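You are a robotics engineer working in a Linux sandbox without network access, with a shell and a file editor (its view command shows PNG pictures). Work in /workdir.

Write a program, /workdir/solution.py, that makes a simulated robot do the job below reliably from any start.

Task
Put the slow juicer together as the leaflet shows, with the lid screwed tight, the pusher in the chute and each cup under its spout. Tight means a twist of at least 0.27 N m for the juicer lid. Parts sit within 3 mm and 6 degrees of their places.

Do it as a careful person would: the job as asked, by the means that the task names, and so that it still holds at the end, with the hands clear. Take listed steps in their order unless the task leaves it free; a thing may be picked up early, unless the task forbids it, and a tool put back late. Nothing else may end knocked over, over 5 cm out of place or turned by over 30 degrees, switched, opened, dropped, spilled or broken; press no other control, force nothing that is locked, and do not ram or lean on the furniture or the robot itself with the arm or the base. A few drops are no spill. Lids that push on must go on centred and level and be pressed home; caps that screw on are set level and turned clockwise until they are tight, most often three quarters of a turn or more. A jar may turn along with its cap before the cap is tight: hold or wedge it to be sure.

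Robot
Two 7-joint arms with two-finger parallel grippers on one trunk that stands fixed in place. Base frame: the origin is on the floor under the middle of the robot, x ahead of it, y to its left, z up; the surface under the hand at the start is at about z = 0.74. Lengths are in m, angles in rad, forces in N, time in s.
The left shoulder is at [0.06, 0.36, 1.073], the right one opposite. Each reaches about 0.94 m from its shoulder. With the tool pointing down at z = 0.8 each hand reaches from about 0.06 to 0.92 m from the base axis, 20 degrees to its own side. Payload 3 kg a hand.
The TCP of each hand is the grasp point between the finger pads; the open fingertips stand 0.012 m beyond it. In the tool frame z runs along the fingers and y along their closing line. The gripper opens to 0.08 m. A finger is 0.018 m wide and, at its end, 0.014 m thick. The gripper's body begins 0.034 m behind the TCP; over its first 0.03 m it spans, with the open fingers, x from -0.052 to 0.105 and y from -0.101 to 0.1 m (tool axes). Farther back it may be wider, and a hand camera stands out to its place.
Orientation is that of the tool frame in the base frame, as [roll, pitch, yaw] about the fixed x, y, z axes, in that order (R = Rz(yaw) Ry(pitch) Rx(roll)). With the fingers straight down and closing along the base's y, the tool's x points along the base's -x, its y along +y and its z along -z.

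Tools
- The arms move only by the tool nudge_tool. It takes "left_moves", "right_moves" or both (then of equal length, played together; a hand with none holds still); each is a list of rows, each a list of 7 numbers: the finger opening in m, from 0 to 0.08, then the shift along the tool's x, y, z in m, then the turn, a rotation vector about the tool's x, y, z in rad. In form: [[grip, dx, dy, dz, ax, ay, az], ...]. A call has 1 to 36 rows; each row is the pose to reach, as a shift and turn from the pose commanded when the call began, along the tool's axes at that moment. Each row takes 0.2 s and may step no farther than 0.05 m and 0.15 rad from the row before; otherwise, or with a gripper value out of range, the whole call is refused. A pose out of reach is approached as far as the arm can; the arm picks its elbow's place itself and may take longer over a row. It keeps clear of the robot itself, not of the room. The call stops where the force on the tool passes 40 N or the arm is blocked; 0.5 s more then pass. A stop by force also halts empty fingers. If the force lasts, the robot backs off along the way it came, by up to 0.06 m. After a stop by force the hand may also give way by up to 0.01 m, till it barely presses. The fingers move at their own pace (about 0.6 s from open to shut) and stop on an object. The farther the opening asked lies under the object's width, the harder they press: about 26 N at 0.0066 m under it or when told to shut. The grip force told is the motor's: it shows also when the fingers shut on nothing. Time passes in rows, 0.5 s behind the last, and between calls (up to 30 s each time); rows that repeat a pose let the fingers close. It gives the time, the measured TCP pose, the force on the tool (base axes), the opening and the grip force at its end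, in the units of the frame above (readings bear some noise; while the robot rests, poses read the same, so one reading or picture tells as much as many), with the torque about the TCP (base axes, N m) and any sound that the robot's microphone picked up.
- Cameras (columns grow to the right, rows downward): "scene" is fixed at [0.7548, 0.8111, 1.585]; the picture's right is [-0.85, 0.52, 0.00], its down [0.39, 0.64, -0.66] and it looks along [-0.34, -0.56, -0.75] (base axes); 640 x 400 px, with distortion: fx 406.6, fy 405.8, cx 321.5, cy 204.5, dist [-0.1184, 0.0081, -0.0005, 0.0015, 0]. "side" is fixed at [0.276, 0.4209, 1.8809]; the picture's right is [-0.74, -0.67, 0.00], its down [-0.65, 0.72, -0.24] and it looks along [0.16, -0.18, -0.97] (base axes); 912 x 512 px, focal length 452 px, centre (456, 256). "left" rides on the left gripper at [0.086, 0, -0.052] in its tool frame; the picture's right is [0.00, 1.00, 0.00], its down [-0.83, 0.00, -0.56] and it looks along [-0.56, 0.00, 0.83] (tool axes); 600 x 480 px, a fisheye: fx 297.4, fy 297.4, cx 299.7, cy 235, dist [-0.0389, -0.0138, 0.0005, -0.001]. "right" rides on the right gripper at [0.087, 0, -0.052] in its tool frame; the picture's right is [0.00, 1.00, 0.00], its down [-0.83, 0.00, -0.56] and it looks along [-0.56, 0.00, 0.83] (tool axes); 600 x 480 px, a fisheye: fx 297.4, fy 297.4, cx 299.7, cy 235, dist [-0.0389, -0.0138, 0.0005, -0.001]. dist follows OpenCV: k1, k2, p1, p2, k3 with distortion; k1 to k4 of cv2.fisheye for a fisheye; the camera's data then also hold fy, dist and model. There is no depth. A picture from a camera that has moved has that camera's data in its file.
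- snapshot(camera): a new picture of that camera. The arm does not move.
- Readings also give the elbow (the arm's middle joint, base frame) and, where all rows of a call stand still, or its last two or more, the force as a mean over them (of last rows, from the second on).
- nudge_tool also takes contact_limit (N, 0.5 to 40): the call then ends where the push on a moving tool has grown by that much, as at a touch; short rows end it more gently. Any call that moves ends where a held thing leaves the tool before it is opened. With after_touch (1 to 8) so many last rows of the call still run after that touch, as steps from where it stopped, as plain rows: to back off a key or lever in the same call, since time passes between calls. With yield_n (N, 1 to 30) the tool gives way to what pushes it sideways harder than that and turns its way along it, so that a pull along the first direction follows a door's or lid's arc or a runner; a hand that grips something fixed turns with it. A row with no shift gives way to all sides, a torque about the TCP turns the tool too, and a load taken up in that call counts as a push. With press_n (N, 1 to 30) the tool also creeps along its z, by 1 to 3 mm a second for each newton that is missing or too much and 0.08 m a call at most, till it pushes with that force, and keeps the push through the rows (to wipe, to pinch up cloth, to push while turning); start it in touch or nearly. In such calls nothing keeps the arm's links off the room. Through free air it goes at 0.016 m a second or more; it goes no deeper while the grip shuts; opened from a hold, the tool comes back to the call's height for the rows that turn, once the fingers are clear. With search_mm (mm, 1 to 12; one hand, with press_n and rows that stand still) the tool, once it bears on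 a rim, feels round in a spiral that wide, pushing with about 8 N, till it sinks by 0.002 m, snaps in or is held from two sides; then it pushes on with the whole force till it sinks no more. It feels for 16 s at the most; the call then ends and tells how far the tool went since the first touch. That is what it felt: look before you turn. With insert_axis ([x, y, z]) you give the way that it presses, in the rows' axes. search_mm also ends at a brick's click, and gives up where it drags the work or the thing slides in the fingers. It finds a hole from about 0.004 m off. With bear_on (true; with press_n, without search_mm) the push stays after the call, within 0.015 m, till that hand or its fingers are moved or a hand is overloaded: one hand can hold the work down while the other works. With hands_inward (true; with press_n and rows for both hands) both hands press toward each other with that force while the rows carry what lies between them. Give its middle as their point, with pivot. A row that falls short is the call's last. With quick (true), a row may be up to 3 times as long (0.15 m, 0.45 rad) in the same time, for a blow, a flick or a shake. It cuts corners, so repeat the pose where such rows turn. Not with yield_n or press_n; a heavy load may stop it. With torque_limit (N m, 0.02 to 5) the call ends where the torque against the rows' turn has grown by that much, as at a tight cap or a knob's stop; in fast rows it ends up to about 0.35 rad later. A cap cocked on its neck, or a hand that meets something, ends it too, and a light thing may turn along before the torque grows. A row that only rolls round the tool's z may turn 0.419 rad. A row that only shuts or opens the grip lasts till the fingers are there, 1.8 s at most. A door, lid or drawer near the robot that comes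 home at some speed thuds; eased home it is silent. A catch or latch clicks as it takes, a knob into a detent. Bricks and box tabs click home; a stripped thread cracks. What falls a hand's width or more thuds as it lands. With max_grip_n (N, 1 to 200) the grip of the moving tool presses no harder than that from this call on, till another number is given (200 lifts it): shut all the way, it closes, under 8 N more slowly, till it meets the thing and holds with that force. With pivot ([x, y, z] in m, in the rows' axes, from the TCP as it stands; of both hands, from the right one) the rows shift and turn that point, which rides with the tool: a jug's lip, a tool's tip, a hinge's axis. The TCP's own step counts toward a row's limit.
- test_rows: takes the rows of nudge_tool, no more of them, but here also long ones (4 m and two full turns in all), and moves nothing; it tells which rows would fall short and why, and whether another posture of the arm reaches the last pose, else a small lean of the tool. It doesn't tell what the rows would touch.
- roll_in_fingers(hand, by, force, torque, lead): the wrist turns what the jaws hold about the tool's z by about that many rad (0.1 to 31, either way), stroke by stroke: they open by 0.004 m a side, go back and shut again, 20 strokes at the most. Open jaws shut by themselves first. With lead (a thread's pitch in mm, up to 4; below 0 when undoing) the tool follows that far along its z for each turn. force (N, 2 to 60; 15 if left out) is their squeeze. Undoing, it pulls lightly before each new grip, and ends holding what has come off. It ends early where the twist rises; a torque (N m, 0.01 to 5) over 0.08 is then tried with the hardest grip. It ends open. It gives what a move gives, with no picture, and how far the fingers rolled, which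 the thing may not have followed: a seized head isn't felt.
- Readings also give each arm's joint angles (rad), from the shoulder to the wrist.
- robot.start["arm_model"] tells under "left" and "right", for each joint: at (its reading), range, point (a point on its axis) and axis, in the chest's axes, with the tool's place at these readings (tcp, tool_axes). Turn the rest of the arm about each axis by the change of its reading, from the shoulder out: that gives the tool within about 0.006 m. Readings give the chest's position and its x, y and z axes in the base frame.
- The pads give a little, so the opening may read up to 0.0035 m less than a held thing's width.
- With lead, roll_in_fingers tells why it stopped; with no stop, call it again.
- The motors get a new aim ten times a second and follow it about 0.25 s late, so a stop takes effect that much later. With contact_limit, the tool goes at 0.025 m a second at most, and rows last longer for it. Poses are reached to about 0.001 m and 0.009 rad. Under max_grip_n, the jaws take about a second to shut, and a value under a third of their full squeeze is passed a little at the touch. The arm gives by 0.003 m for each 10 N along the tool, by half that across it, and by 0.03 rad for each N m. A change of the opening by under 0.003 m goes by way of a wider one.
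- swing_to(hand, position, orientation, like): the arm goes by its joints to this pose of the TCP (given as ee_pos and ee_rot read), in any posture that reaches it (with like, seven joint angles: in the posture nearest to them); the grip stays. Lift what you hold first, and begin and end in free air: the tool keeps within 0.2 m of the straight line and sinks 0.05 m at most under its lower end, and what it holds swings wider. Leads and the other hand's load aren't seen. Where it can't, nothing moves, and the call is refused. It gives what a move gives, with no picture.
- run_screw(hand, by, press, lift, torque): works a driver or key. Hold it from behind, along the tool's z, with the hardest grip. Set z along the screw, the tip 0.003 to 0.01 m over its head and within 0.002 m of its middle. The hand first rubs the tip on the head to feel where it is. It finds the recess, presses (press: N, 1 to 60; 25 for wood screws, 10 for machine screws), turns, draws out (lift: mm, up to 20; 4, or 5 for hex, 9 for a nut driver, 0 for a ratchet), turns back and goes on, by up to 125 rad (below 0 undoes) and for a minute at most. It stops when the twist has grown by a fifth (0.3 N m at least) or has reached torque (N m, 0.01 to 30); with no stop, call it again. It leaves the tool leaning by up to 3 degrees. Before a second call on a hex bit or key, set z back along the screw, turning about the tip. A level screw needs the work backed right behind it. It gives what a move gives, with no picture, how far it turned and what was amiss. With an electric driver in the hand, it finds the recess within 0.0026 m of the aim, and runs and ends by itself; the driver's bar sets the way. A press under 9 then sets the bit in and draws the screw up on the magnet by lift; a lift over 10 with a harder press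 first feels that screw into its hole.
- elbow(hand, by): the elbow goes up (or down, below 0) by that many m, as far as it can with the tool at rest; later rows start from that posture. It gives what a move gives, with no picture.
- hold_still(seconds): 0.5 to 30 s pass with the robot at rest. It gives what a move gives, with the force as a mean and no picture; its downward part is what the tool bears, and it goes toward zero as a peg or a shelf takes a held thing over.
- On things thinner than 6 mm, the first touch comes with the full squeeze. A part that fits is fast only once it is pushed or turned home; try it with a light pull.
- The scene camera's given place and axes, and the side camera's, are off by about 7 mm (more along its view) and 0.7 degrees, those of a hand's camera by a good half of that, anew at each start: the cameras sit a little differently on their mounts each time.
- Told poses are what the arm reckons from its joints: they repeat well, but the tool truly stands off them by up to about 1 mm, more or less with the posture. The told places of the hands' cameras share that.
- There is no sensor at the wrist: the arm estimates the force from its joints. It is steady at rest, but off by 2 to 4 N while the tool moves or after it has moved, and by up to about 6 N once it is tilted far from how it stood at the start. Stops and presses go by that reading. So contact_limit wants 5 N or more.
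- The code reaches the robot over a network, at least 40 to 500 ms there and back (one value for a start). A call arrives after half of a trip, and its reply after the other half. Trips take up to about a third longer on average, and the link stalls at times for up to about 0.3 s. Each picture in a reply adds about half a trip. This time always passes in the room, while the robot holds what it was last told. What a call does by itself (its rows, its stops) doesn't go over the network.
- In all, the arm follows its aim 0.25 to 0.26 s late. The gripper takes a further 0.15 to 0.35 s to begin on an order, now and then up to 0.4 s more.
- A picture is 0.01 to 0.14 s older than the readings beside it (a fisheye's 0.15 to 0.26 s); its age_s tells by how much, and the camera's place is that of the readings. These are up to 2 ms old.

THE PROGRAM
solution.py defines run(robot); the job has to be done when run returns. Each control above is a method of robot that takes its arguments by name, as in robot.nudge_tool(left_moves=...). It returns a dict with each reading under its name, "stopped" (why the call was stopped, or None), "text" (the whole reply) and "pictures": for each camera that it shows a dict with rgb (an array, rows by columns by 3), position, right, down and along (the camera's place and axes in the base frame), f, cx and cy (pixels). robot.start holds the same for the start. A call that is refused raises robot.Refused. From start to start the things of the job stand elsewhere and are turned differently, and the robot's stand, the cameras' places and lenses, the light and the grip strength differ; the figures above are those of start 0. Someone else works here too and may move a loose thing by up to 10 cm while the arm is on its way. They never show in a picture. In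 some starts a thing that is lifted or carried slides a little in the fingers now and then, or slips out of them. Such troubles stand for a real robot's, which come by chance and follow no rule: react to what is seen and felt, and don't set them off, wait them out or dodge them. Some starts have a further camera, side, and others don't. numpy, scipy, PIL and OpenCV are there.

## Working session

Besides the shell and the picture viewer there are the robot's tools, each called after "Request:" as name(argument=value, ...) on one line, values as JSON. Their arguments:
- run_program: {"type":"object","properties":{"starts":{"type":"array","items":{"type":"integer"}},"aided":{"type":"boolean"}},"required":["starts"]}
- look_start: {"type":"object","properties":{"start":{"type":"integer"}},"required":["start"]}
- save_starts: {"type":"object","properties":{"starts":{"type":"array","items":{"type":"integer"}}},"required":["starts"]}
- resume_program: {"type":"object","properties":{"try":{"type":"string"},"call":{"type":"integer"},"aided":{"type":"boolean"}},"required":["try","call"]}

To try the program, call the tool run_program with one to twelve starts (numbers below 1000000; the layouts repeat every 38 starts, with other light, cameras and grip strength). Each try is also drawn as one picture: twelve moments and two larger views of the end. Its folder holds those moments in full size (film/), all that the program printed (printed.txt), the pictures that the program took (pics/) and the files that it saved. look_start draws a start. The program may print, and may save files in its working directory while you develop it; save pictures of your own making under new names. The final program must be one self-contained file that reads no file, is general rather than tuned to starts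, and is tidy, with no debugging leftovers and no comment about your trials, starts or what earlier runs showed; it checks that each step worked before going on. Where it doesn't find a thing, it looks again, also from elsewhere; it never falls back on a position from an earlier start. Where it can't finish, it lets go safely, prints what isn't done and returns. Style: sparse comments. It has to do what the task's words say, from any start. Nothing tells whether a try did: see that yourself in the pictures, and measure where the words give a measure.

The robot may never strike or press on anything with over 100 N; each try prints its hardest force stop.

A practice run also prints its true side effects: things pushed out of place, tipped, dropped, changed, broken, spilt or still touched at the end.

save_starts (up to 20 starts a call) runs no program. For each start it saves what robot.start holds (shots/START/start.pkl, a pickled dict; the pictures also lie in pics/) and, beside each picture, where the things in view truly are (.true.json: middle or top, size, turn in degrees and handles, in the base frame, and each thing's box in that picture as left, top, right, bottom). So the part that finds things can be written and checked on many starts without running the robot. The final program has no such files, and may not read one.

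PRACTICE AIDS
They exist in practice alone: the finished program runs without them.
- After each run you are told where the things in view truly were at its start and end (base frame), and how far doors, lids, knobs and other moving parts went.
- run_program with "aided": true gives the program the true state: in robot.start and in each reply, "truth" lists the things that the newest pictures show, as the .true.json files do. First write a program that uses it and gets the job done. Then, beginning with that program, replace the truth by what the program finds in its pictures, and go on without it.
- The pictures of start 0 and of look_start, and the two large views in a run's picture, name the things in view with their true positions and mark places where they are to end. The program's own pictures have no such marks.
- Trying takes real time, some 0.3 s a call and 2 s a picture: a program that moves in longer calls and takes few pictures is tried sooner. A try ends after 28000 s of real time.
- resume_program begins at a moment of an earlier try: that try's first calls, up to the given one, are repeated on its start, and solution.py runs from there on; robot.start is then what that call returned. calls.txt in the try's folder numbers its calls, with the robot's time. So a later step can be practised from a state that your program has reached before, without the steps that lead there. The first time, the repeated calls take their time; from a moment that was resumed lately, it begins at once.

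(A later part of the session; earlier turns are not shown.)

```bash
cd /workdir && cat src/g_job.py; cat dev/debug.py dev/build.py
```

```text
# ---------------------------------------------------------------- the job

SIGHT = np.array([-0.562, 0, 0.827])
CAMERA = np.array([0.0865, 0, -0.052])
SEARCH_ORDER = ('sieve', 'cage', 'lid', 'pulp cup', 'bowl', 'juice cup', 'auger', 'seal', 'pusher')
DITHER = np.array([[0, 0, 0], [0, 0, 0], [1, 0, 0], [-1, 0, 0], [0, 1, 0], [0, -1, 0]]) * 0.0012


class Job(Bench):
    def __init__(self, robot):
        super().__init__([Arm(robot, 'left'), Arm(robot, 'right')])
        self.named = {part.name: part for part in [self.base] + self.parts}

    # ------------------------------------------------------------ moving about

    def travel(self, arm, goal):
        """Up, across and down to the goal."""
        other = self.other(arm)
        if not other.parked and other.load is None:
            self.park(other)
        self.cross(arm, goal)

    def cross(self, arm, goal):
        ways, tips = [], arm.tips()
        for height in np.arange(0.14, 0.34, 0.02):
            start, end = arm.over(arm.pose, height), arm.over(goal, height)
            if start is None or end is None:
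                continue
            way, gaps = arm.sweep(start, end), [0.1]
            for pose in way[::2]:
                points = apply(pose, np.vstack([HAND, tips]))
                gaps += self.gaps(points, 0.0, self.known(arm.load) + self.leaflets)
            ways.append((min(gaps), line(arm.pose, start) + way))
            if min(gaps) > 0.022:
                break
        if not ways:
            raise Trouble('no way was found for the hand')
        way = max(ways, key=lambda way: way[0])[1]
        arm.play(way)
        arm.straighten(way[-1])
        arm.move(goal)

    def park(self, arm):
        self.cross(arm, self.rest_pose(arm))
        arm.parked = True

    def look_at(self, arm, point, distance, yaw, pitch=0.0):
        """A picture of the point, from as near to the wanted side as there is room for."""
        tips = finger_points(0.08)
        offers = [(abs(turned) + 2 * abs(tipped) + 8 * back, pointing(yaw + turned, pitch + tipped), distance + back)
                  for turned in (0, 0.4, -0.4, 0.8, -0.8, 1.4, -1.4) for tipped in (0, 0.25, -0.25, 0.5) for back in (0, 0.04, 0.08, 0.14)]
        for _, R, away in sorted(offers, key=lambda offer: offer[0]):
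            pose = frame(point - R @ (SIGHT * away + CAMERA), R)
            if apply(pose, tips)[:, 2].min() > TABLE + 0.135 and self.risk(arm, pose, tips) < 0.15:
                arm.grip = 0.08
                self.travel(arm, pose)
                return arm.look()
        raise Trouble('there is no room to look')

    def nearer_arm(self, point):
        return min(self.arms, key=lambda arm: np.linalg.norm(arm.shoulder - point))

    # ------------------------------------------------------------ finding things

    def find_base(self):
        base, grid = self.base, table_grid((0.56, 0.0), (0.3, 0.45), 0.004)
        for arm, y in zip(self.arms * 2, (0.05, -0.05, 0.25, -0.25)):
            views = [self.look_at(arm, np.array([0.56, y, TABLE]), 0.45, -0.4 * arm.sign)]
            for place in likely_places(base, views, grid, []):
                poses = [fit(base.shape, frame(place + [x, 0, 0]) @ spin(yaw), views, (8, 7, 6, 5, 4, 3, 3, 2, 2, 1.5, 1),
                             (0.04, 0.04, 0.005, 0.01, 0.01, 0.3)) for yaw in (0, -0.4, 0.4) for x in (0, 0.02, -0.02)]
                pose = max(poses, key=lambda pose: support(base.shape, pose, views))
                if support(base.shape, pose, views) > 0.4:
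                    base.pose = frame([*pose[:2, 3], TABLE]) @ spin(yaw_of(pose))
                    return
        raise Trouble('the base was not found')

    def overview(self, arm, ahead=0.0):
        centre = self.base.pose[:3, 3]
        return [self.look_at(arm, centre + [ahead - 0.03, arm.sign * y, 0], 0.36, 0.0, ahead - 0.25) for y in (0.44, 0.28, 0.12)]

    def get_bearings(self):
        """Finds the base, sets each hand camera right by it, and maps the table."""
        self.find_base()
        base, views = self.base, []
        for arm in self.arms:
            wide, top = self.overview(arm), base.pose[:3, 3] + UP * 0.09
            for turned in (0.0, 0.3, -0.3):
                close = [self.look_at(arm, top, distance, arm.sign * (turned - yaw))
                         for yaw, distance in ((-0.5, 0.27), (0.3, 0.21), (1.0, 0.27), (1.7, 0.21))]
                pose, arm.mount = calibrate(base.shape, base.pose, wide[1:] + close)
                if support(base.shape, pose, close) > 0.5:
                    break
            else:
                raise Trouble(f'the {arm.side} camera could not be set right')
            base.pose = frame([*pose[:2, 3], TABLE]) @ spin(yaw_of(pose))
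            wide[0].mount(arm.mount)
            views += wide + close
        centre, wide = base.pose[:3, 3], views[:3] + views[7:10]
        boards = [find_board(wide, centre + [0, y, 0]) for y in (0.3, -0.3)]
        self.boards = [Thing(BOARD_SHAPE, pose) for pose in boards if pose is not None]
        self.leaflets = [Thing(LEAFLET_SHAPE, pose) for pose in [find_leaflet(wide, centre + [0.2, 0, 0])] if pose is not None]
        self.find_missing(views)

    def find_missing(self, views):
        grid = table_grid(self.base.pose[:2, 3] + [0.04, 0], AREA)
        for part in (self.named[name] for name in SEARCH_ORDER):
            if part.pose is None:
                part.pose = search(part, views, grid, self.known())

    def refresh(self, part, views):
        """Follows a loose part that may have been moved; True where it was found."""
        pose = settled(part, with_yaw(part, fit(part.round, part.pose, views), views), views)
        if min(merit(part, pose, [view]) for view in views[-2:]) < 0.33 or merit(part, pose, views) < SURE:
            pose = search(part, views, table_grid(part.centre()[:2], (0.15, 0.15)), self.known(part))
        if pose is not None:
            part.pose = pose
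        return pose is not None

    def inspect(self, part):
        """Close pictures of a loose part from two sides; its pose is brought up to date from them."""
        for ahead in (0.0, 0.12, -0.08, None):
            for _ in range(3 if part.pose is not None else 0):
                centre = part.centre()
                arm = self.nearer_arm(centre)
                heading = np.arctan2(*(centre - arm.shoulder)[1::-1])
                views = [self.look_at(arm, centre, 0.21, heading + turned) for turned in (-0.6, 0.6)]
                if not self.refresh(part, views):
                    break
                if np.linalg.norm(part.centre() - centre) < 0.03:
                    self.check_neighbours(part, views)
                    return views
            part.pose = None
            if ahead is not None:
                self.find_missing([view for arm in self.arms for view in self.overview(arm, ahead)])
        raise Trouble(f'the {part.name} was not found')

    def check_neighbours(self, part, views):
        for other in self.parts:
            if other is not part and other not in self.seated and other.pose is not None:
                seen = [view for view in views if view.sees(other.centre())]
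                if seen and np.linalg.norm(other.centre() - part.centre()) < 0.26 and merit(other, other.pose, seen) < 0.3:
                    self.refresh(other, views)

    # ------------------------------------------------------------ taking and putting

    def make_room(self, part):
        """Sets aside a loose neighbour that stands in the way of every grip on the part."""
        loose = [other for other in self.known(part)[1:] if other not in self.seated]
        for other in sorted(loose, key=lambda other: np.linalg.norm(other.centre() - part.centre()))[:4]:
            pose, other.pose = other.pose, None
            helps = self.plan(part, part.pose) is not None
            other.pose = pose
            if helps:
                self.keep_free = [part.centre()]
                return self.carry(self.take(other, seats=False))

    def take(self, part, seats=True):
        views = self.inspect(part)
        plan = self.plan(part, part.pose, seats=seats)
        if plan is None:
            if seats:
                self.make_room(part)
            raise Trouble(f'the {part.name} was hemmed in')
        _, arm, grip, opening, width = plan.pick
        arm.grip = float(opening)
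        self.travel(arm, along(part.pose @ grip, -0.05))
        view = arm.look()
        pose = settled(part, part.pose, views + [view])
        if support(part.shape, pose, [view]) < 0.33 or gap_between(pose, part.pose)[0] > 0.006:
            raise Trouble(f'the {part.name} has moved')
        part.pose = pose
        arm.move(along(pose @ grip, -0.035))
        arm.move(pose @ grip, contact_limit=10)
        if gap_between(arm.pose, pose @ grip)[0] > 0.003:
            raise Trouble(f'the fingers met something on their way to the {part.name}')
        arm.fingers(0.0)
        if not 0.5 * width < arm.width < width + 0.008:
            raise Trouble(f'the fingers missed the {part.name}')
        arm.load, arm.held = part, inverse(grip)
        arm.move(raised(arm.pose, 0.03), 0.015)
        return plan

    def gauge(self, arm):
        """Measures how the load lies in the fingers."""
        part, view = arm.load, arm.look()
        spreads, freedom = (10, 8, 6, 4, 3, 2, 1.5, 1, 1), (0.002, 0.001, 0.004, 0.02, 0.15, 0.08)
        starts = [arm.held]
        for _ in range(2):
            poses = [fit(part.shape, arm.pose @ start, [view], spreads, freedom, arm.pose[:3, :3]) for start in starts]
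            pose = max(poses, key=lambda pose: support(part.shape, pose, [view]))
            if support(part.shape, pose, [view]) > 0.5:
                break
            starts = [frame([0, 0, z], turn([0, a, 0])) @ arm.held for z in (0, 0.006, -0.004) for a in (0, 0.15, -0.15, 0.35, -0.35)]
        if support(part.shape, pose, [view]) < 0.3:
            raise Trouble(f'the {part.name} does not show in the fingers')
        arm.held = inverse(arm.pose) @ pose
        view.cover(part.shape, pose)
        return view

    def tool_for(self, arm, goal):
        """The tool pose that puts the load at the goal; a round load may keep its turn."""
        if arm.load.order == 1 or tilt_of(goal) > 1.1:
            return goal @ inverse(arm.held)
        yaw = yaw_of(inverse(goal) @ arm.pose @ arm.held)
        return goal @ spin(yaw - (wrap(yaw, 2 * np.pi / arm.load.order) if arm.load.order else 0)) @ inverse(arm.held)

    def carry(self, plan):
        """Takes the load to its goal and lets go; True where that was its seat and it went in."""
        arm = plan.pick.arm
        part = arm.load
        for _ in range(3):
            clear = part.entry - part.seat[2, 3] if plan.seats else 0.0
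            self.travel(arm, raised(plan.goal @ inverse(arm.held), clear + 0.03))
            view = self.gauge(arm)
            pick = plan.pick._replace(grip=inverse(arm.held))
            slid = gap_between(pick.grip, plan.pick.grip)
            if slid[0] < 0.005 and slid[1] < 0.08:
                if not plan.seats:
                    return self.put_down(arm, plan.goal, pick.opening)
                if self.insert(arm, view):
                    return True
                plan = self.plan(part, plan.goal, [pick._replace(grip=inverse(arm.held))], seats=False)
            else:
                plan = self.plan(part, part.pose, [pick])
            if plan is None:
                break
        raise Trouble(f'the {part.name} lies badly in the fingers')

    def let_go(self, arm, opening):
        arm.load.pose, arm.load = arm.pose @ arm.held, None
        arm.fingers(opening)

    def put_down(self, arm, goal, opening):
        tool = self.tool_for(arm, goal)
        arm.move(raised(tool, 0.012))
        arm.move(raised(tool, -0.004), 0.002, contact_limit=6)
        self.let_go(arm, opening)
        arm.move(along(arm.pose, -0.05), 0.015)
        return False

    def insert(self, arm, view):
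        part = arm.load
        for dither in DITHER:
            for _ in range(4):
                tool = self.tool_for(arm, self.target(part, view))
                hover = raised(tool, part.entry - part.seat[2, 3] + 0.005)
                distance, angle = gap_between(hover @ arm.held, arm.pose @ arm.held)
                if distance < 0.0007 and angle < 0.012:
                    break
                arm.move(hover, 0.015)
                view = self.gauge(arm)
            tool = nudged(tool, np.r_[dither, 0, 0, 0])
            if dither.any():
                arm.move(nudged(hover, np.r_[dither, 0, 0, 0]))
            if self.press_home(arm, tool):
                self.let_go(arm, arm.width + 0.007)
                arm.move(raised(arm.pose, 0.06), 0.015)
                return self.sits(arm, part)
            arm.move(raised(arm.pose, hover[2, 3] - arm.pose[2, 3] + 0.004), 0.015)
            view = self.gauge(arm)
        return False

    def target(self, part, view):
        """The seat, centred on the part that it mates with as this picture shows it."""
        mate, seat = self.named[part.mate], self.seat_of(part)
        mate.pose = fit(mate.shape, mate.pose, [view], (3, 2, 1.5, 1, 1), (0.001, 0.001, 1e-4, 1e-4, 1e-4, 0.002))
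        if mate is self.base:
            return self.seat_of(part)
        return frame([*along(mate.pose, mate.shape.height)[:2, 3], seat[2, 3]], seat[:3, :3])

    def press_home(self, arm, tool):
        part = arm.load
        proud = lambda: arm.pose[2, 3] - tool[2, 3]
        arm.move(raised(tool, part.drop or -0.003), 0.004, contact_limit=8)
        if part.name == 'auger' and 0.003 < proud() < 0.02:
            self.find_key(arm, tool)
        if proud() > part.drop + 0.0025:
            return False
        self.gauge(arm)
        pose = arm.pose @ arm.held
        if tilt_of(pose) > 0.2 or pose[2, 3] > self.seat_of(part)[2, 3] + part.drop + 0.006:
            return False
        return part.name != 'lid' or self.screw(arm)

    def twist(self, arm, angle, step, **feel):
        """Turns the load about its own axis."""
        axis = frame((arm.pose @ arm.held)[:3, 3])
        count = int(np.ceil(abs(angle) / step))
        return arm.play([axis @ spin(angle * k / count) @ inverse(axis) @ arm.pose for k in range(1, count + 1)], **feel)

    def find_key(self, arm, tool):
        """Turns the auger under a light push till its socket drops over the shaft."""
        start, way = arm.pose[2, 3], -1 if arm.clockwise_room(arm.joints) > 2.8 else 1
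        for _ in range(12):
            self.twist(arm, 0.12 * way, 0.04, press_n=6)
            if arm.pose[2, 3] < start - 0.002:
                arm.move(raised(arm.pose, tool[2, 3] - arm.pose[2, 3] - 0.003), 0.004, contact_limit=8)
                return

    def screw(self, arm):
        """Turns the lid clockwise till it is tight."""
        firm = 0
        for _ in range(30):
            room = arm.clockwise_room(arm.joints) - 0.12
            if room < 0.12:
                self.grip_afresh(arm)
                continue
            if firm:
                stopped = self.twist(arm, -0.09, 0.03, press_n=5)
            else:
                stopped = self.twist(arm, -min(room, 2.0), 0.06, press_n=5, torque_limit=0.45)
            firm = firm + 1 if arm.torque[2] > 0.3 or stopped else 0
            if arm.torque[2] > 0.62 or firm > 3:
                return True
        return False

    def grip_afresh(self, arm):
        part, arm.load = arm.load, None
        arm.fingers(0.08)
        self.twist(arm, 2.5, 0.13)
        arm.fingers(0.0)
        arm.load = part

    def sits(self, arm, part):
        """Checks by a picture that the part stayed on its seat."""
        view = arm.look()
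        seat = frame([*part.pose[:2, 3], self.seat_of(part)[2, 3]]) @ spin(yaw_of(part.pose))
        part.pose = fit(part.shape, seat, [view], (3, 2, 1.5, 1, 1), (0.002, 0.002, 0.001, 0.01, 0.01, 0.03))
        self.seated.append(part)
        return True

    # ------------------------------------------------------------ the whole

    def recover(self):
        """Leaves the hands empty and clear of the work."""
        for arm in self.arms:
            if arm.load is not None and arm.width > 0.0012:
                part = arm.load
                pick = Pick(0.0, arm, inverse(arm.held), min(0.08, arm.width + 0.025), arm.width)
                arm.move(raised(arm.pose, 0.02))
                plan = self.plan(part, part.pose, [pick], seats=False)
                if plan:
                    self.travel(arm, raised(plan.goal @ pick.grip, 0.03))
                    self.put_down(arm, plan.goal, pick.opening)
            elif not arm.parked:
                if arm.load is not None:
                    self.let_go(arm, 0.02)
                arm.fingers(max(arm.grip, arm.width + 0.01))
                if arm.pose[2, 3] < TABLE + 0.15:
                    arm.move(along(arm.pose, -0.04), 0.015)

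    def assemble(self, part):
        for _ in range(8):
            try:
                self.recover()
                if self.carry(self.take(part)):
                    return
            except Trouble as trouble:
                print(f'{part.name}: {trouble}')
        raise Trouble(f'the {part.name} could not be put in its place')


def run(robot):
    job = Job(robot)
    try:
        job.get_bearings()
        for part in job.parts:
            job.assemble(part)
    except Trouble as trouble:
        print(f'Stopped: {trouble}. Not done:', ', '.join(part.name for part in job.parts if part not in job.seated))
    for step in (job.recover, *(lambda arm=arm: job.park(arm) for arm in job.arms)):
        try:
            step()
        except Trouble as trouble:
            print(f'While clearing the hands: {trouble}')


# ================= debugging harness (development only)
import pickle, time, base64, traceback, zlib
np.set_printoptions(suppress=True, linewidth=200, precision=3)
TN = {'base': 'slow juicer base', 'bowl': 'juicer bowl', 'cage': 'wiper cage', 'sieve': 'sieve basket', 'seal': 'shaft seal', 'lid': 'juicer lid'}
class D:
    n = RESUME_CALL; clock = 0.0; depth = 0; truth = {}; events = []; job = None; log = None; states = {}; pic = 0; last = None
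def say(*a):
    print('%3d %5.0f' % (D.n, D.clock), '  ' * D.depth, *a, file=D.log, flush=True)
def mm(v): return np.round(np.array(v) * 1000, 1)
def ps(T): return 'p%s t%.1f y%.0f' % (mm(T[:3, 3] - [0, 0, TABLE]), np.degrees(tilt_of(T)), np.degrees(yaw_of(T)))
def tl(T): return 'p%s lean%.0f y%.0f' % (np.round(mm(T[:3, 3] - [0, 0, TABLE])), 180 - np.degrees(tilt_of(T)), np.degrees(yaw_of(T @ frame(R=DOWN))))
def err(part, pose=None):
    pose = part.pose if pose is None else pose
    if pose is None: return 'None'
    t = D.truth.get(TN.get(part.name, part.name)); s = ps(pose)
    if t: s += ' | err%s true t%s y%s' % (np.round(mm(part.centre(pose) - t['centre'])), t['tilt'], t['yaw'])
    return s
class Spy:
    def __init__(s, robot): s._r = robot; s.start = robot.start; s.Refused = robot.Refused
    def __getattr__(s, name):
        f = getattr(s._r, name)
        def call(**k):
            D.n += 1
            try: r = f(**k)
            except s._r.Refused as e:
                say('REFUSED', name, e); raise
            D.clock = r.get('clock', D.clock); D.last = r
            if name == 'snapshot':
                D.pic = D.n
                D.truth = {t['name']: t for t in (r.get('truth') or [])}
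            side = k.get('hand') or ('left' if 'left_moves' in k else 'right')
            feel = {a: b for a, b in k.items() if not a.endswith('moves')}
            if name != 'snapshot' and name != 'test_rows' and (r.get('stopped') or (feel and name != 'swing_to' and feel != {'contact_limit': 10})):
                extra = [l for l in r['text'].split('\n') if 'sound' in l or 'heard' in l]
                say('.', name if name != 'nudge_tool' else '', feel if name == 'nudge_tool' else np.round(np.array(r[side + '_joint angles']) - k.get('like', 0), 2), 'z%.1f' % ((r[side + '_ee_pos'][2] - TABLE) * 1000), 'F', r[side + '_ft_force'], 'T', r[side + '_ft_torque'], 'w', r[side + '_gripper_width'], (r.get('stopped') or '').replace('the force on the tool changed by as much as was asked', 'CONTACT').split(';')[0][:110], *extra)
            elif name == 'nudge_tool':
                extra = [l for l in r['text'].split('\n') if 'sound' in l or 'heard' in l or 'short' in l]
                if extra: say('.', *extra)
            return r
        return call
def trace(cls, name, after=None, before=None):
    f = getattr(cls, name)
    def g(*a, **k):
        if before: before(*a, **k)
        D.depth += bool(before)
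        try: r = f(*a, **k)
        except Trouble as t:
            say('TROUBLE in', name, t); raise
        finally: D.depth -= bool(before)
        if after: after(r, *a, **k)
        return r
    setattr(cls, name, g)
def event(kind, view, part, pose):
    D.events.append(dict(kind=kind, pic=view.pic, side=view.side, tool=view.tool, opening=view.opening, mount=inverse(view.told) @ view.pose, name=part.name, pose=pose))
    pickle.dump(D.events, open('events.pkl', 'wb'))
def state(job):
    return dict(poses={p.name: p.pose for p in job.named.values()}, seated=[p.name for p in job.seated], boards=[b.pose for b in job.boards], leaflets=[b.pose for b in job.leaflets],
                arms=[dict(camera=a.camera, mount=a.mount, grip=a.grip, parked=a.parked) for a in job.arms])
def on_assemble(job, part):
    say('=====', part.name); D.states[part.name] = (D.n, state(job)); pickle.dump(D.states, open('states.pkl', 'wb'))
def on_look(view, arm):
    view.pic, view.side = D.pic, arm.side
def on_bearings(r, job):
    for p in job.named.values(): say(p.name, err(p))
    for b in job.boards + job.leaflets: say('sheet', ps(b.pose))
    for a in job.arms: say('mount', mm(a.mount[:3, 3]), mm(turn_of(a.mount[:3, :3])))
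def on_inspect(views, job, part):
    say('seen', part.name, err(part), 'merit', [round(float(merit(part, part.pose, [v])), 2) for v in views])
    for v in views: event('inspect', v, part, part.pose)
def on_plan(plan, job, part, pose, *a, **k):
    D.plans -= 1
    if D.plans == 0: say('plan', None if plan is None else ('%.1f' % plan.cost, plan.pick.arm.side, tl(pose @ plan.pick.grip), 'seat' if plan.seats else 'RELAY ' + ps(plan.goal), tl(plan.goal @ plan.pick.grip)))
def pre_plan(*a, **k): D.plans += 1
D.plans = 0
def on_take(plan, job, part, **k):
    D.grip = plan.pick.grip; arm = plan.pick.arm
    say('took', part.name, ps(part.pose), 'w %.1f' % (arm.width * 1000), 'q', np.round(arm.joints, 2))
def on_gauge(view, job, arm):
    part = arm.load; pose = arm.pose @ arm.held; d = arm.held @ D.grip
    v = View.__new__(View); v.__dict__ = dict(view.__dict__); v.mount(arm.mount)
    say('gauge', err(part, pose), 'slid', mm(apply(arm.held, D.grip[:3, 3])), mm(turn_of(d[:3, :3])).round(), 'sup %.2f' % support(part.shape, pose, [v]), 'w %.1f' % (arm.width * 1000))
    event('gauge', view, part, pose)
def on_target(T, job, part, view):
    say('target', mm(T[:3, 3] - job.seat_of(part)[:3, 3]), 'base', mm(job.base.pose[:2, 3]))
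def on_sits(r, job, arm, part):
    say('sits', r, err(part), 'off seat', mm(part.pose[:3, 3] - job.seat_of(part)[:3, 3]), 'sup %.2f' % support(part.shape, part.pose, [D.view]))
    event('sits', D.view, part, part.pose)
def keep_view(view, arm): on_look(view, arm); D.view = view
trace(Arm, 'look', keep_view)
trace(Job, 'assemble', None, on_assemble)
trace(Job, 'get_bearings', on_bearings)
trace(Job, 'find_base', lambda r, job: say('base', err(job.base)))
trace(Job, 'inspect', on_inspect)
trace(Job, 'refresh', lambda r, job, part, views: say('refresh', part.name, r, err(part)))
trace(Job, 'plan', on_plan, pre_plan)
trace(Job, 'take', on_take)
trace(Job, 'gauge', on_gauge)
trace(Job, 'target', on_target)
trace(Job, 'sits', on_sits)
trace(Job, 'press_home', lambda r, job, arm, tool: say('pressed', r, 'proud %.1f' % ((arm.pose[2, 3] - tool[2, 3]) * 1000)))
for _n in ('carry', 'put_down', 'insert', 'recover', 'make_room', 'screw', 'find_key', 'grip_afresh'):
    if hasattr(Job, _n): trace(Job, _n, None, (lambda *a, _n=_n, **k: say(_n)) if _n in ('put_down', 'make_room', 'grip_afresh') else None)
if RESUME_STATE:
    def restore(job):
        s = pickle.loads(zlib.decompress(base64.b64decode(RESUME_STATE)))
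        for n, T in s['poses'].items(): job.named[n].pose = T
        job.seated = [job.named[n] for n in s['seated']]
        job.boards = [Thing(BOARD_SHAPE, T) for T in s['boards']]; job.leaflets = [Thing(LEAFLET_SHAPE, T) for T in s['leaflets']]
        for a, d in zip(job.arms, s['arms']): a.__dict__.update(d)
    Job.get_bearings = restore
    _assemble = Job.assemble
    Job.assemble = lambda job, part: None if part in job.seated else _assemble(job, part)
if STOP_AFTER:
    _assemble2 = Job.assemble
    def stop_after(job, part):
        if job.parts.index(part) <= job.parts.index(job.named[STOP_AFTER]): _assemble2(job, part)
    Job.assemble = stop_after
_run = run
def run(robot):
    D.log = open('log.txt', 'w'); t0 = time.time()
    spy = Spy(robot)
    if START:
        s0 = pickle.loads(zlib.decompress(base64.b64decode(START))); spy.start = {**s0, **spy.start, 'pictures': s0['pictures']}
    try: _run(spy)
    except Exception:
        say(traceback.format_exc()); raise
    say('END real %.0f cpu %.0f' % (time.time() - t0, time.process_time()))
"""build.py [final] | [resume RUN PART] [stop PART]"""
import sys, glob, pickle, base64, zlib
a=sys.argv[1:]
s=''.join(open(f).read() for f in sorted(glob.glob('/workdir/src/*.py')))
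if 'final' not in a:
    n,state,start=0,'',''
    if 'resume' in a:
        run,part=a[a.index('resume')+1:][:2]
        n,st=pickle.load(open(f'/workdir/runs/{run}/states.pkl','rb'))[part]
        state=base64.b64encode(zlib.compress(pickle.dumps(st))).decode()
        s0=pickle.load(open(f'/workdir/shots/{int(run.split("start")[1])%38}/start.pkl','rb'))
        start=base64.b64encode(zlib.compress(pickle.dumps({**{k:s0[k] for k in ('arm_model','chest position','chest axes')},'pictures':{c:{k:s0['pictures'][c][k] for k in ('position','right','down','along')} for c in ('left','right')}}))).decode()
        print('resume',run,'call',n)
    stop=a[a.index('stop')+1] if 'stop' in a else ''
    s+=f'\nRESUME_CALL, RESUME_STATE, START, STOP_AFTER = {n}, {state!r}, {start!r}, {stop!r}\n'+open('/workdir/dev/debug.py').read()
open('/workdir/solution.py','w').write(s); compile(s,'s','exec'); print(len(s.split('\n')),'lines')
```

```bash
cd /workdir && ls runs; cut -c1-210 runs/012_start10/log.txt | head -150
```

```text
002_start0
003_start0
004_start0
004_start1
004_start10
004_start13
004_start3
004_start6
004_start8
004_start9
005_start12
006_start12
007_start12
008_start6
009_start6
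010_start12
011_start12
012_start1
012_start10
012_start13
012_start16
012_start19
012_start3
012_start6
012_start8
  5     8  base p[465.8  -4.7   0. ] t0.0 y-0 | err[ 1. -5.  0.] true t0 y-90.0
 54    80  base p[464.   -0.3   0. ] t0.0 y0 | err[-1. -0.  0.] true t0 y-90.0
 54    80  juice cup p[ 624.  -358.8    0.2] t0.0 y5 | err[-0. -1.  0.] true t0 y10.0
 54    80  pulp cup p[ 295.3 -211.7   10.9] t0.0 y-1 | err[-1. -1. -0.] true t0 y111.0
 54    80  bowl p[493.8 398.   11.1] t0.0 y94 | err[-0. -1.  0.] true t0 y94.0
 54    80  seal p[ 281.2 -290.4    6.3] t27.9 y2 | err[-1. -0. -0.] true t27 y56.0
 54    80  cage p[338.2 419.5  10.7] t0.0 y13 | err[ 0. -2. -0.] true t0 y-166.0
 54    80  sieve p[270.7 -76.8   0.2] t0.0 y-1 | err[-0. -1.  0.] true t0 y-118.0
 54    80  auger p[ 483.9 -461.6   -0.2] t0.0 y2 | err[-1.  0. -0.] true t0 y-61.0
 54    80  lid p[ 422.6 -253.7   10.7] t0.0 y8 | err[-0. -1. -0.] true t0 y-105.0
 54    80  pusher p[ 346.3 -459.2   -0.1] t0.0 y5 | err[-1. -0. -0.] true t0 y-152.0
 54    80  sheet p[435.  314.8  -0. ] t0.0 y2
 54    80  sheet p[ 439.1 -292.9   -0. ] t0.0 y-0
 54    80  sheet p[684.  -25.3   0. ] t53.9 y3
 54    80  mount [ 2.2  0.3 -1.1] [3.2 2.2 0.3]
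 54    80  mount [-3.4 -0.1 -1.1] [ 3.6 -1.4 -7.9]
 54    80  ===== juice cup
 62   106    refresh juice cup True p[ 623.6 -357.8   -0.2] t0.0 y1 | err[-0.  0. -0.] true t0 y10.0
 62   106    seen juice cup p[ 623.6 -357.8   -0.2] t0.0 y1 | err[-0.  0. -0.] true t0 y10.0 merit [0.77, 0.73]
 62   106    plan ('0.9', 'right', 'p[ 624. -358.   70.] lean0 y55', 'seat', 'p[464.  93.  78.] lean0 y108')
 65   111    TROUBLE in take the juice cup has moved
 73   124    refresh juice cup True p[ 644.4 -440.1   -0. ] t0.0 y5 | err[-1. -0. -0.] true t0 y9.0
 79   134    refresh juice cup True p[ 644.6 -439.8   -0.2] t0.0 y6 | err[-0.  0. -0.] true t0 y9.0
 79   134    seen juice cup p[ 644.6 -439.8   -0.2] t0.0 y6 | err[-0.  0. -0.] true t0 y9.0 merit [0.77, 0.73]
 79   134    plan ('0.9', 'right', 'p[ 645. -440.   70.] lean0 y42', 'seat', 'p[464.  93.  78.] lean0 y108')
 86   146    took juice cup p[ 644.6 -439.8   -0.2] t0.0 y2 w 54.4 q [-0.2   0.47  0.07  2.07 -0.05  0.6  -0.76]
 90   155    gauge p[463.5  91.7 143.8] t0.7 y72 | err[-2. -0. -0.] true t0 y80.0 slid [-0.  -0.7  0.1] [ 4. -4.  0.] sup 0.65 w 54.4
 90   155    target [0. 0. 0.] base [463.9   0. ]
 92   157    gauge p[464.7  93.2 118.9] t1.2 y72 | err[-1. -0.  1.] true t0 y80.0 slid [-1.5 -0.3 -0.1] [10. 21.  2.] sup 0.55 w 54.4
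 92   157    target [0. 0. 0.] base [464.   -0.1]
 94   159    gauge p[463.8  93.3 118.7] t0.9 y72 | err[-1. -0.  1.] true t1 y80.0 slid [ 0.  -0.7 -0.1] [ 5. -5.  4.] sup 0.69 w 54.4
 94   159    target [0. 0. 0.] base [463.8  -0.1]
 96   161    gauge p[463.   92.7 118.6] t0.0 y72 | err[-1. -0.  1.] true t1 y80.0 slid [ 0.1 -0.7 -0.1] [ 4. -6.  3.] sup 0.62 w 54.4
 96   161    target [0. 0. 0.] base [464.1  -0.3]
 98   162    gauge p[463.5  92.8 119.3] t0.2 y72 | err[-1. -0.  0.] true t0 y80.0 slid [-1.4 -0.3 -0.2] [10. 21. -0.] sup 0.53 w 54.4
 99   170    .  {'contact_limit': 8} z78.6 F [1.7, 1.3, -1.1] T [-0.03, 0.26, 0.03] w 0.0544 stopped in row 31 (right hand): CONTACT
100   170    TROUBLE in gauge the juice cup does not show in the fingers
100   170    TROUBLE in press_home the juice cup does not show in the fingers
100   170    TROUBLE in insert the juice cup does not show in the fingers
100   170    TROUBLE in carry the juice cup does not show in the fingers
101   172    plan ('0.1', 'right', 'p[ 643. -440.   70.] lean0 y38', 'RELAY p[294.1  59.7   0. ] t0.0 y82', 'p[294.  58.  70.] lean0 y118')
103   178    put_down
105   183      .  {'contact_limit': 6} z70.9 F [0.7, 0.0, -1.8] T [0.04, 0.08, 0.12] w 0.0544 stopped in row 9 (right hand): CONTACT
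116   205    refresh juice cup True p[294.2  57.9   0. ] t0.0 y82 | err[ 0. -1.  0.] true t0 y90.0
116   205    seen juice cup p[294.2  57.9   0. ] t0.0 y82 | err[ 0. -1.  0.] true t0 y90.0 merit [0.77, 0.75]
116   205    plan ('0.6', 'left', 'p[294.  58.  70.] lean0 y-62', 'seat', 'p[464.  93.  78.] lean0 y-90')
123   218    took juice cup p[294.1  57.9  -0.1] t0.0 y84 w 54.7 q [ 0.73  0.04  0.18  2.78 -0.02  0.32 -0.12]
126   223    gauge p[463.7  92.2 145.8] t1.3 y54 | err[ 1. -0. -0.] true t0 y60.0 slid [ 0.7 -0.8 -1.2] [-0. -7. -0.] sup 0.77 w 54.7
126   223    target [0. 0. 0.] base [465.4  -1.9]
128   225    gauge p[465.5  90.7 119.3] t1.8 y53 | err[ 0. -1.  0.] true t1 y60.0 slid [-0.9 -0.9 -1.3] [-1. 21. 15.] sup 0.67 w 54.7
128   225    target [0. 0. 0.] base [465.5  -2. ]
130   227    gauge p[465.8  91.6 118.4] t1.2 y52 | err[-0. -2.  0.] true t1 y60.0 slid [-0.9 -0.9 -1.3] [-2. 21. 30.] sup 0.67 w 54.7
130   227    target [0. 0. 0.] base [465.5  -2. ]
132   229    gauge p[465.1  91.4 119.5] t0.9 y51 | err[ 0. -2.  0.] true t1 y60.0 slid [-0.7 -0.9 -1.3] [-0. 19. 53.] sup 0.65 w 54.7
132   229    target [0. 0. 0.] base [465.3  -2.1]
133   236    .  {'contact_limit': 8} z77.4 F [0.1, 0.3, 1.7] T [-0.05, -0.04, 0.03] w 0.0547 stopped in row 31 (left hand): CONTACT
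134   236    gauge p[465.3  90.2   8.9] t0.9 y51 | err[ 0. -2.  1.] true t1 y60.0 slid [-0.9 -0.8 -1.3] [ 2. 22. 51.] sup 0.68 w 54.7
134   236    pressed True proud 0.9
137   241    sits True p[465.1  90.1   8.3] t0.2 y51 | err[ 0. -1.  0.] true t0 y60.0 off seat [ 0.  -0.8  0.3] sup 0.84
137   241  ===== pulp cup
147   259    refresh pulp cup True p[ 295.3 -212.3   11. ] t0.0 y-3 | err[-1. -1. -0.] true t0 y111.0
147   259    seen pulp cup p[ 295.3 -212.3   11. ] t0.0 y-3 | err[-1. -1. -0.] true t0 y111.0 merit [0.89, 0.71]
147   259    plan ('1.7', 'left', 'p[ 295. -212.   81.] lean0 y-57', 'seat', 'p[466. -95.  78.] lean0 y-108')
156   281    took pulp cup p[ 295.8 -212.    10.9] t0.0 y-4 w 55.4 q [ 0.91  0.54  0.28  1.95 -0.23  0.7   0.31]
160   288    gauge p[466.2 -95.4 144.3] t1.7 y-54 | err[ 0. -1.  0.] true t1 y61.0 slid [ 1.  -0.8 -0.5] [ -1. -17.  -3.] sup 0.74 w 55.4
160   288    target [0. 0. 0.] base [465.3  -1.2]
162   290    gauge p[465.3 -95.  118.8] t1.3 y-54 | err[ 0. -1.  1.] true t0 y61.0 slid [ 0.9 -0.9 -0.5] [ -1. -18.  -6.] sup 0.75 w 55.4
162   290    target [0. 0. 0.] base [465.3  -1.3]
164   292    gauge p[465.5 -94.3 119.1] t1.9 y-54 | err[ 0. -0.  0.] true t0 y61.0 slid [ 0.9 -0.9 -0.5] [ -1. -18.  -5.] sup 0.75 w 55.4
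164   292    target [0. 0. 0.] base [465.3  -1.2]
165   300    .  {'contact_limit': 8} z78.1 F [0.2, 0.4, 0.8] T [-0.1, 0.17, 0.06] w 0.0554 stopped in row 31 (left hand): CONTACT
166   300    TROUBLE in gauge the pulp cup does not show in the fingers
166   300    TROUBLE in press_home the pulp cup does not show in the fingers
166   300    TROUBLE in insert the pulp cup does not show in the fingers
166   300    TROUBLE in carry the pulp cup does not show in the fingers
167   302    plan ('0.1', 'left', 'p[ 297. -212.   80.] lean2 y-59', 'RELAY p[295.3  58.8   0. ] t0.0 y-4', 'p[296.  58.  69.] lean2 y-58')
168   308    .  {} z210.0 F [1.0, -0.7, 0.7] T [0.06, -0.14, 0.04] w 0.0 stopped in row 14 (left hand): the held thing left the tool heard: thud
168   308    TROUBLE in recover the pulp cup slipped out of the fingers
176   320    refresh pulp cup False p[295.4  59.  140.6] t1.7 y-4 | err[-68. -37. 149.] true t83 y99.0
247   431    TROUBLE in inspect the pulp cup was not found
247   431    TROUBLE in take the pulp cup was not found
324   553    TROUBLE in inspect the pulp cup was not found
324   553    TROUBLE in take the pulp cup was not found
403   680    TROUBLE in inspect the pulp cup was not found
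403   680    TROUBLE in take the pulp cup was not found
480   801    TROUBLE in inspect the pulp cup was not found
480   801    TROUBLE in take the pulp cup was not found
557   922    TROUBLE in inspect the pulp cup was not found
557   922    TROUBLE in take the pulp cup was not found
634  1044    TROUBLE in inspect the pulp cup was not found
634  1044    TROUBLE in take the pulp cup was not found
634  1044    TROUBLE in assemble the pulp cup could not be put in its place
640  1056  END real 1194 cpu 63
```

```bash
cd /workdir && cut -c1-230 runs/012_start1/log.txt | grep -v "target\|refresh" | sed -n '/===== auger/,$p' | head -90; cat runs/012_start1/printed.txt | head -20
```

```text
266   379  ===== auger
275   394    seen auger p[ 470.4 -538.4   21.3] t83.1 y-2 | err[ 2. -2. -2.] true t83 y179.0 merit [0.55, 0.56]
275   394    plan ('1.6', 'right', 'p[ 462. -615.   31.] lean0 y84', 'RELAY p[446.1 -91.6   0. ] t0.0 y40', 'p[446. -92.  77.] lean83 y126')
282   408    took auger p[ 470.3 -538.2   21.4] t81.6 y3 w 17.3 q [-0.46  0.33 -0.07  2.52  0.18  0.2  -2.17]
286   417    gauge p[446.5 -93.2  29.7] t0.3 y40 | err[ 2. -2. -0.] true t1 y-112.0 slid [-0.5 -1.3 -0.1] [ -1.  -2. -16.] sup 0.61 w 17.3
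286   417    put_down
288   421      .  {'contact_limit': 6} z77.4 F [-3.2, 1.6, -1.6] T [-0.29, -0.01, -0.1] w 0.0173 stopped in row 10 (right hand): CONTACT
298   438    seen auger p[445.7 -92.6  -0.5] t0.0 y40 | err[ 2. -3. -0.] true t0 y-112.0 merit [0.56, 0.52]
298   438    plan ('0.1', 'right', 'p[446. -93.  78.] lean0 y40', 'seat', 'p[616. -52. 199.] lean0 y72')
305   449    took auger p[445.4 -92.2  -0.4] t0.0 y39 w 17.6 q [ 0.81  0.2  -0.19  2.5   0.1   0.45 -0.14]
308   453    gauge p[615.8 -51.6 215.7] t0.7 y72 | err[ 1. -2. -1.] true t1 y-84.0 slid [-1.4 -1.5  1.2] [-5.  2. -8.] sup 0.49 w 17.3
310   455    gauge p[616.7 -51.5 191.4] t0.0 y72 | err[ 1. -2. -2.] true t0 y-84.0 slid [-1.4 -1.5  1.1] [-3.  3. -9.] sup 0.51 w 17.3
311   460    .  {'contact_limit': 8} z197.8 F [-1.4, 0.1, 1.5] T [-0.21, -0.11, -0.06] w 0.0173 
312   460    gauge p[627.7 -19.8 129.9] t30.6 y72 | err[ 6. 10.  5.] true t0 y-84.0 slid [ 5.4 -1.8  0.2] [   4. -531.   -2.] sup 0.32 w 17.3
312   460    pressed False proud -1.7
314   463    gauge p[615.6 -52.  193.9] t0.0 y72 | err[ 1. -1. -1.] true t1 y-84.0 slid [-1.5 -1.5  1.2] [-4. 16.  1.] sup 0.51 w 17.3
316   464    gauge p[616.6 -51.1 191.2] t0.0 y72 | err[ 2. -2. -1.] true t0 y-84.0 slid [-1.5 -1.5  1.1] [-3. 17.  0.] sup 0.52 w 17.3
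317   469    .  {'contact_limit': 8} z197.9 F [-1.6, -0.3, 2.1] T [-0.2, -0.04, -0.12] w 0.0173 
318   469    gauge p[626.6 -20.8 130.6] t31.0 y72 | err[5. 9. 6.] true t0 y-84.0 slid [ 7.  -1.7 -0.7] [   0. -522.   10.] sup 0.33 w 17.3
318   469    pressed False proud -2.0
320   471    gauge p[616.3 -51.9 194.2] t0.0 y71 | err[ 2. -2. -1.] true t0 y-84.0 slid [-1.5 -1.5  1.1] [-2. 29. 12.] sup 0.52 w 17.3
322   473    gauge p[616.5 -50.6 191.1] t0.0 y72 | err[ 0. -2. -2.] true t0 y-84.0 slid [-1.5 -1.5  1.1] [-1. 30. 11.] sup 0.52 w 17.3
324   479    .  {'contact_limit': 8} z198.0 F [-1.6, 0.9, 0.2] T [-0.11, -0.05, -0.08] w 0.0173 
325   479    TROUBLE in gauge the auger does not show in the fingers
325   479    TROUBLE in press_home the auger does not show in the fingers
325   479    TROUBLE in insert the auger does not show in the fingers
325   479    TROUBLE in carry the auger does not show in the fingers
326   480    plan ('0.0', 'right', 'p[443. -92.  80.] lean1 y40', 'RELAY p[446.2 -71.    0. ] t0.0 y39', 'p[444. -71.  80.] lean1 y40')
328   487    put_down
330   491      .  {'contact_limit': 6} z78.9 F [-0.8, 0.9, 0.7] T [-0.15, 0.06, -0.04] w 0.0173 stopped in row 10 (right hand): CONTACT
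338   501    seen auger p[446.4 -71.5  -0.7] t0.0 y34 | err[ 1. -2. -1.] true t0 y-116.0 merit [0.52, 0.51]
338   501    plan ('0.2', 'right', 'p[446. -72.  78.] lean0 y34', 'seat', 'p[616. -51. 199.] lean0 y72')
345   512    took auger p[446.  -71.4  -0.8] t0.0 y33 w 17.6 q [ 0.85  0.23 -0.2   2.46  0.1   0.45 -0.01]
348   516    gauge p[615.4 -53.  216.2] t1.9 y72 | err[ 1. -2. -1.] true t1 y-77.0 slid [-0.1 -1.5  0.5] [-17.  14.   3.] sup 0.52 w 17.6
350   518    gauge p[615.9 -50.8 191.5] t0.9 y72 | err[ 1. -2. -2.] true t1 y-77.0 slid [-0.1 -1.5  0.5] [-13.  13.   2.] sup 0.52 w 17.6
351   523    .  {'contact_limit': 8} z212.1 F [-0.1, 0.7, 0.1] T [0.01, -0.09, -0.07] w 0.0176 stopped in row 19 (right hand): CONTACT
352   524    .  {'press_n': 6} z208.8 F [0.9, 1.3, -0.2] T [-0.07, 0.17, -0.14] w 0.0176 
353   525    .  {'contact_limit': 8} z197.5 F [-0.8, 0.9, 0.6] T [-0.12, 0.05, -0.07] w 0.0176 
354   525    gauge p[632.1 -21.3 129.8] t30.4 y63 | err[7. 9. 5.] true t1 y-84.0 slid [ 6.6 -1.4 -0.6] [   2. -514.   46.] sup 0.31 w 17.6
354   525    pressed False proud -1.7
356   528    gauge p[616.  -52.7 194.5] t1.9 y62 | err[ 1. -2. -2.] true t1 y-84.0 slid [-0.1 -1.4  0.4] [-3. 39. 56.] sup 0.50 w 17.6
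358   529    gauge p[616.  -50.3 191.3] t1.0 y62 | err[ 0. -2. -1.] true t1 y-84.0 slid [-0.3 -1.5  0.6] [-13.  41.  63.] sup 0.50 w 17.6
360   531    gauge p[615.4 -51.2 191. ] t0.9 y62 | err[ 1. -2. -1.] true t0 y-84.0 slid [-0.2 -1.5  0.5] [-15.  40.  64.] sup 0.49 w 17.6
362   532    gauge p[617.  -51.3 191. ] t0.8 y62 | err[ 1. -2. -1.] true t1 y-84.0 slid [-0.1 -1.6  0.3] [-15.  39.  64.] sup 0.50 w 17.6
364   533    gauge p[616.4 -49.7 191.5] t0.0 y62 | err[ 2. -2. -2.] true t1 y-84.0 slid [-0.2 -1.6  0.4] [-14.  41.  64.] sup 0.50 w 17.6
365   538    .  {'contact_limit': 8} z197.4 F [-0.2, 0.1, 2.8] T [-0.19, 0.23, 0.02] w 0.0176 
366   538    TROUBLE in gauge the auger does not show in the fingers
366   538    TROUBLE in press_home the auger does not show in the fingers
366   538    TROUBLE in insert the auger does not show in the fingers
366   538    TROUBLE in carry the auger does not show in the fingers
367   540    plan ('0.1', 'right', 'p[445. -70.  78.] lean2 y37', 'RELAY p[446.2 -50.6   0. ] t0.0 y21', 'p[445. -49.  79.] lean2 y25')
369   547    put_down
371   551      .  {'contact_limit': 6} z78.4 F [0.0, 1.2, -1.6] T [-0.28, 0.03, -0.05] w 0.0176 stopped in row 10 (right hand): CONTACT
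379   561    seen auger p[446.8 -52.4  -0.8] t0.0 y-11 | err[ 2. -2. -1.] true t0 y-125.0 merit [0.4, 0.39]
379   561    plan ('0.2', 'right', 'p[447. -52.  78.] lean0 y25', 'seat', 'p[616. -51. 199.] lean0 y72')
386   573    took auger p[446.3 -51.7  -0.8] t0.0 y-13 w 17.6 q [ 0.9   0.26 -0.22  2.42  0.12  0.47  0.19]
389   578    gauge p[615.9 -51.3 215.6] t0.9 y36 | err[ 1. -1. -1.] true t1 y-76.0 slid [ 0.1 -1.4  0.1] [-6.  7.  0.] sup 0.51 w 17.6
391   579    gauge p[615.9 -52.1 191.8] t0.9 y36 | err[ 1. -2. -1.] true t0 y-76.0 slid [ 0.2 -1.5  0.1] [-9.  8.  0.] sup 0.51 w 17.6
393   580    gauge p[616.4 -51.1 190.9] t0.0 y36 | err[ 1. -2. -1.] true t1 y-76.0 slid [ 0.1 -1.5  0.2] [-8.  8. -0.] sup 0.53 w 17.6
394   585    .  {'contact_limit': 8} z211.9 F [-1.2, 0.3, 0.9] T [-0.17, 0.02, -0.1] w 0.0176 stopped in row 19 (right hand): CONTACT
395   586    .  {'press_n': 6} z208.4 F [-0.7, 1.2, -0.6] T [-0.23, 0.03, -0.11] w 0.0176 
396   588    .  {'contact_limit': 8} z199.4 F [-1.1, -0.8, 3.3] T [-0.09, -0.02, -0.05] w 0.0176 
397   588    TROUBLE in gauge the auger does not show in the fingers
397   588    TROUBLE in press_home the auger does not show in the fingers
397   588    TROUBLE in insert the auger does not show in the fingers
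397   588    TROUBLE in carry the auger does not show in the fingers
398   589    plan ('0.1', 'right', 'p[446. -50.  78.] lean0 y22', 'RELAY p[446.3 -51.2   0. ] t0.0 y-0', 'p[446. -50.  79.] lean0 y36')
400   595    put_down
402   599      .  {'contact_limit': 6} z78.2 F [-1.1, 0.6, 0.5] T [-0.18, -0.07, -0.08] w 0.0176 stopped in row 10 (right hand): CONTACT
410   610    seen auger p[445.4 -52.2  -0.8] t0.0 y3 | err[ 1. -1. -1.] true t0 y-112.0 merit [0.51, 0.49]
410   610    plan ('0.2', 'right', 'p[445. -52.  78.] lean0 y21', 'seat', 'p[616. -51. 199.] lean0 y72')
417   621    took auger p[445.2 -52.   -0.9] t0.0 y0 w 17.3 q [ 0.96  0.26 -0.26  2.42  0.15  0.48  0.25]
420   626    gauge p[616.1 -52.7 215.9] t1.0 y54 | err[ 1. -2. -1.] true t1 y-59.0 slid [-0.6 -1.5  0.1] [-8.  4. -0.] sup 0.52 w 17.3
422   627    gauge p[615.1 -51.2 191. ] t1.0 y54 | err[ 1. -2. -1.] true t0 y-58.0 slid [-0.6 -1.6  0.2] [-9.  5.  0.] sup 0.52 w 17.3
424   628    gauge p[616.5 -50.7 191.4] t1.2 y54 | err[ 1. -2. -2.] true t0 y-58.0 slid [-0.7 -1.6  0.2] [-10.   6.   1.] sup 0.51 w 17.3
425   633    .  {'contact_limit': 8} z212.1 F [0.0, 0.1, 0.4] T [-0.15, -0.05, -0.06] w 0.0173 stopped in row 19 (right hand): CONTACT
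426   634    .  {'press_n': 6} z212.0 F [-1.4, 0.0, 4.7] T [-0.21, 0.05, -0.1] w 0.0173 
427   635    .  {'press_n': 6} z211.8 F [-2.7, 0.2, 4.2] T [-0.3, -0.08, 0.01] w 0.0173 
428   636    .  {'press_n': 6} z211.4 F [-2.0, 0.7, 3.9] T [-0.31, 0.06, -0.02] w 0.0173 
429   638    .  {'press_n': 6} z207.3 F [-0.5, -0.7, -0.6] T [-0.21, 0.12, -0.11] w 0.0173 
430   639    .  {'contact_limit': 8} z197.2 F [-1.4, 0.4, 2.8] T [-0.15, 0.0, -0.05] w 0.0173 
431   639    TROUBLE in gauge the auger does not show in the fingers
431   639    TROUBLE in press_home the auger does not show in the fingers
431   639    TROUBLE in insert the auger does not show in the fingers
431   639    TROUBLE in carry the auger does not show in the fingers
432   641    plan ('0.1', 'right', 'p[444. -51.  78.] lean1 y18', 'RELAY p[446.5 -51.    0. ] t0.0 y10', 'p[445. -50.  79.] lean1 y28')
434   647    put_down
436   650      .  {'contact_limit': 6} z78.5 F [-0.5, 1.9, 0.5] T [-0.34, -0.02, -0.1] w 0.0173 stopped in row 9 (right hand): CONTACT
444   661    seen auger p[445.1 -52.4  -0.6] t0.0 y7 | err[ 1. -1. -1.] true t0 y-104.0 merit [0.5, 0.5]
444   661    plan ('0.2', 'right', 'p[445. -52.  78.] lean0 y25', 'seat', 'p[616. -51. 199.] lean0 y72')
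auger: the auger does not show in the fingers
auger: the auger does not show in the fingers
auger: the auger does not show in the fingers
auger: the auger does not show in the fingers
auger: the auger does not show in the fingers
auger: the auger slipped out of the fingers
auger: the auger slipped out of the fingers
Stopped: the auger could not be put in its place. Not done: auger, lid, pusher
```

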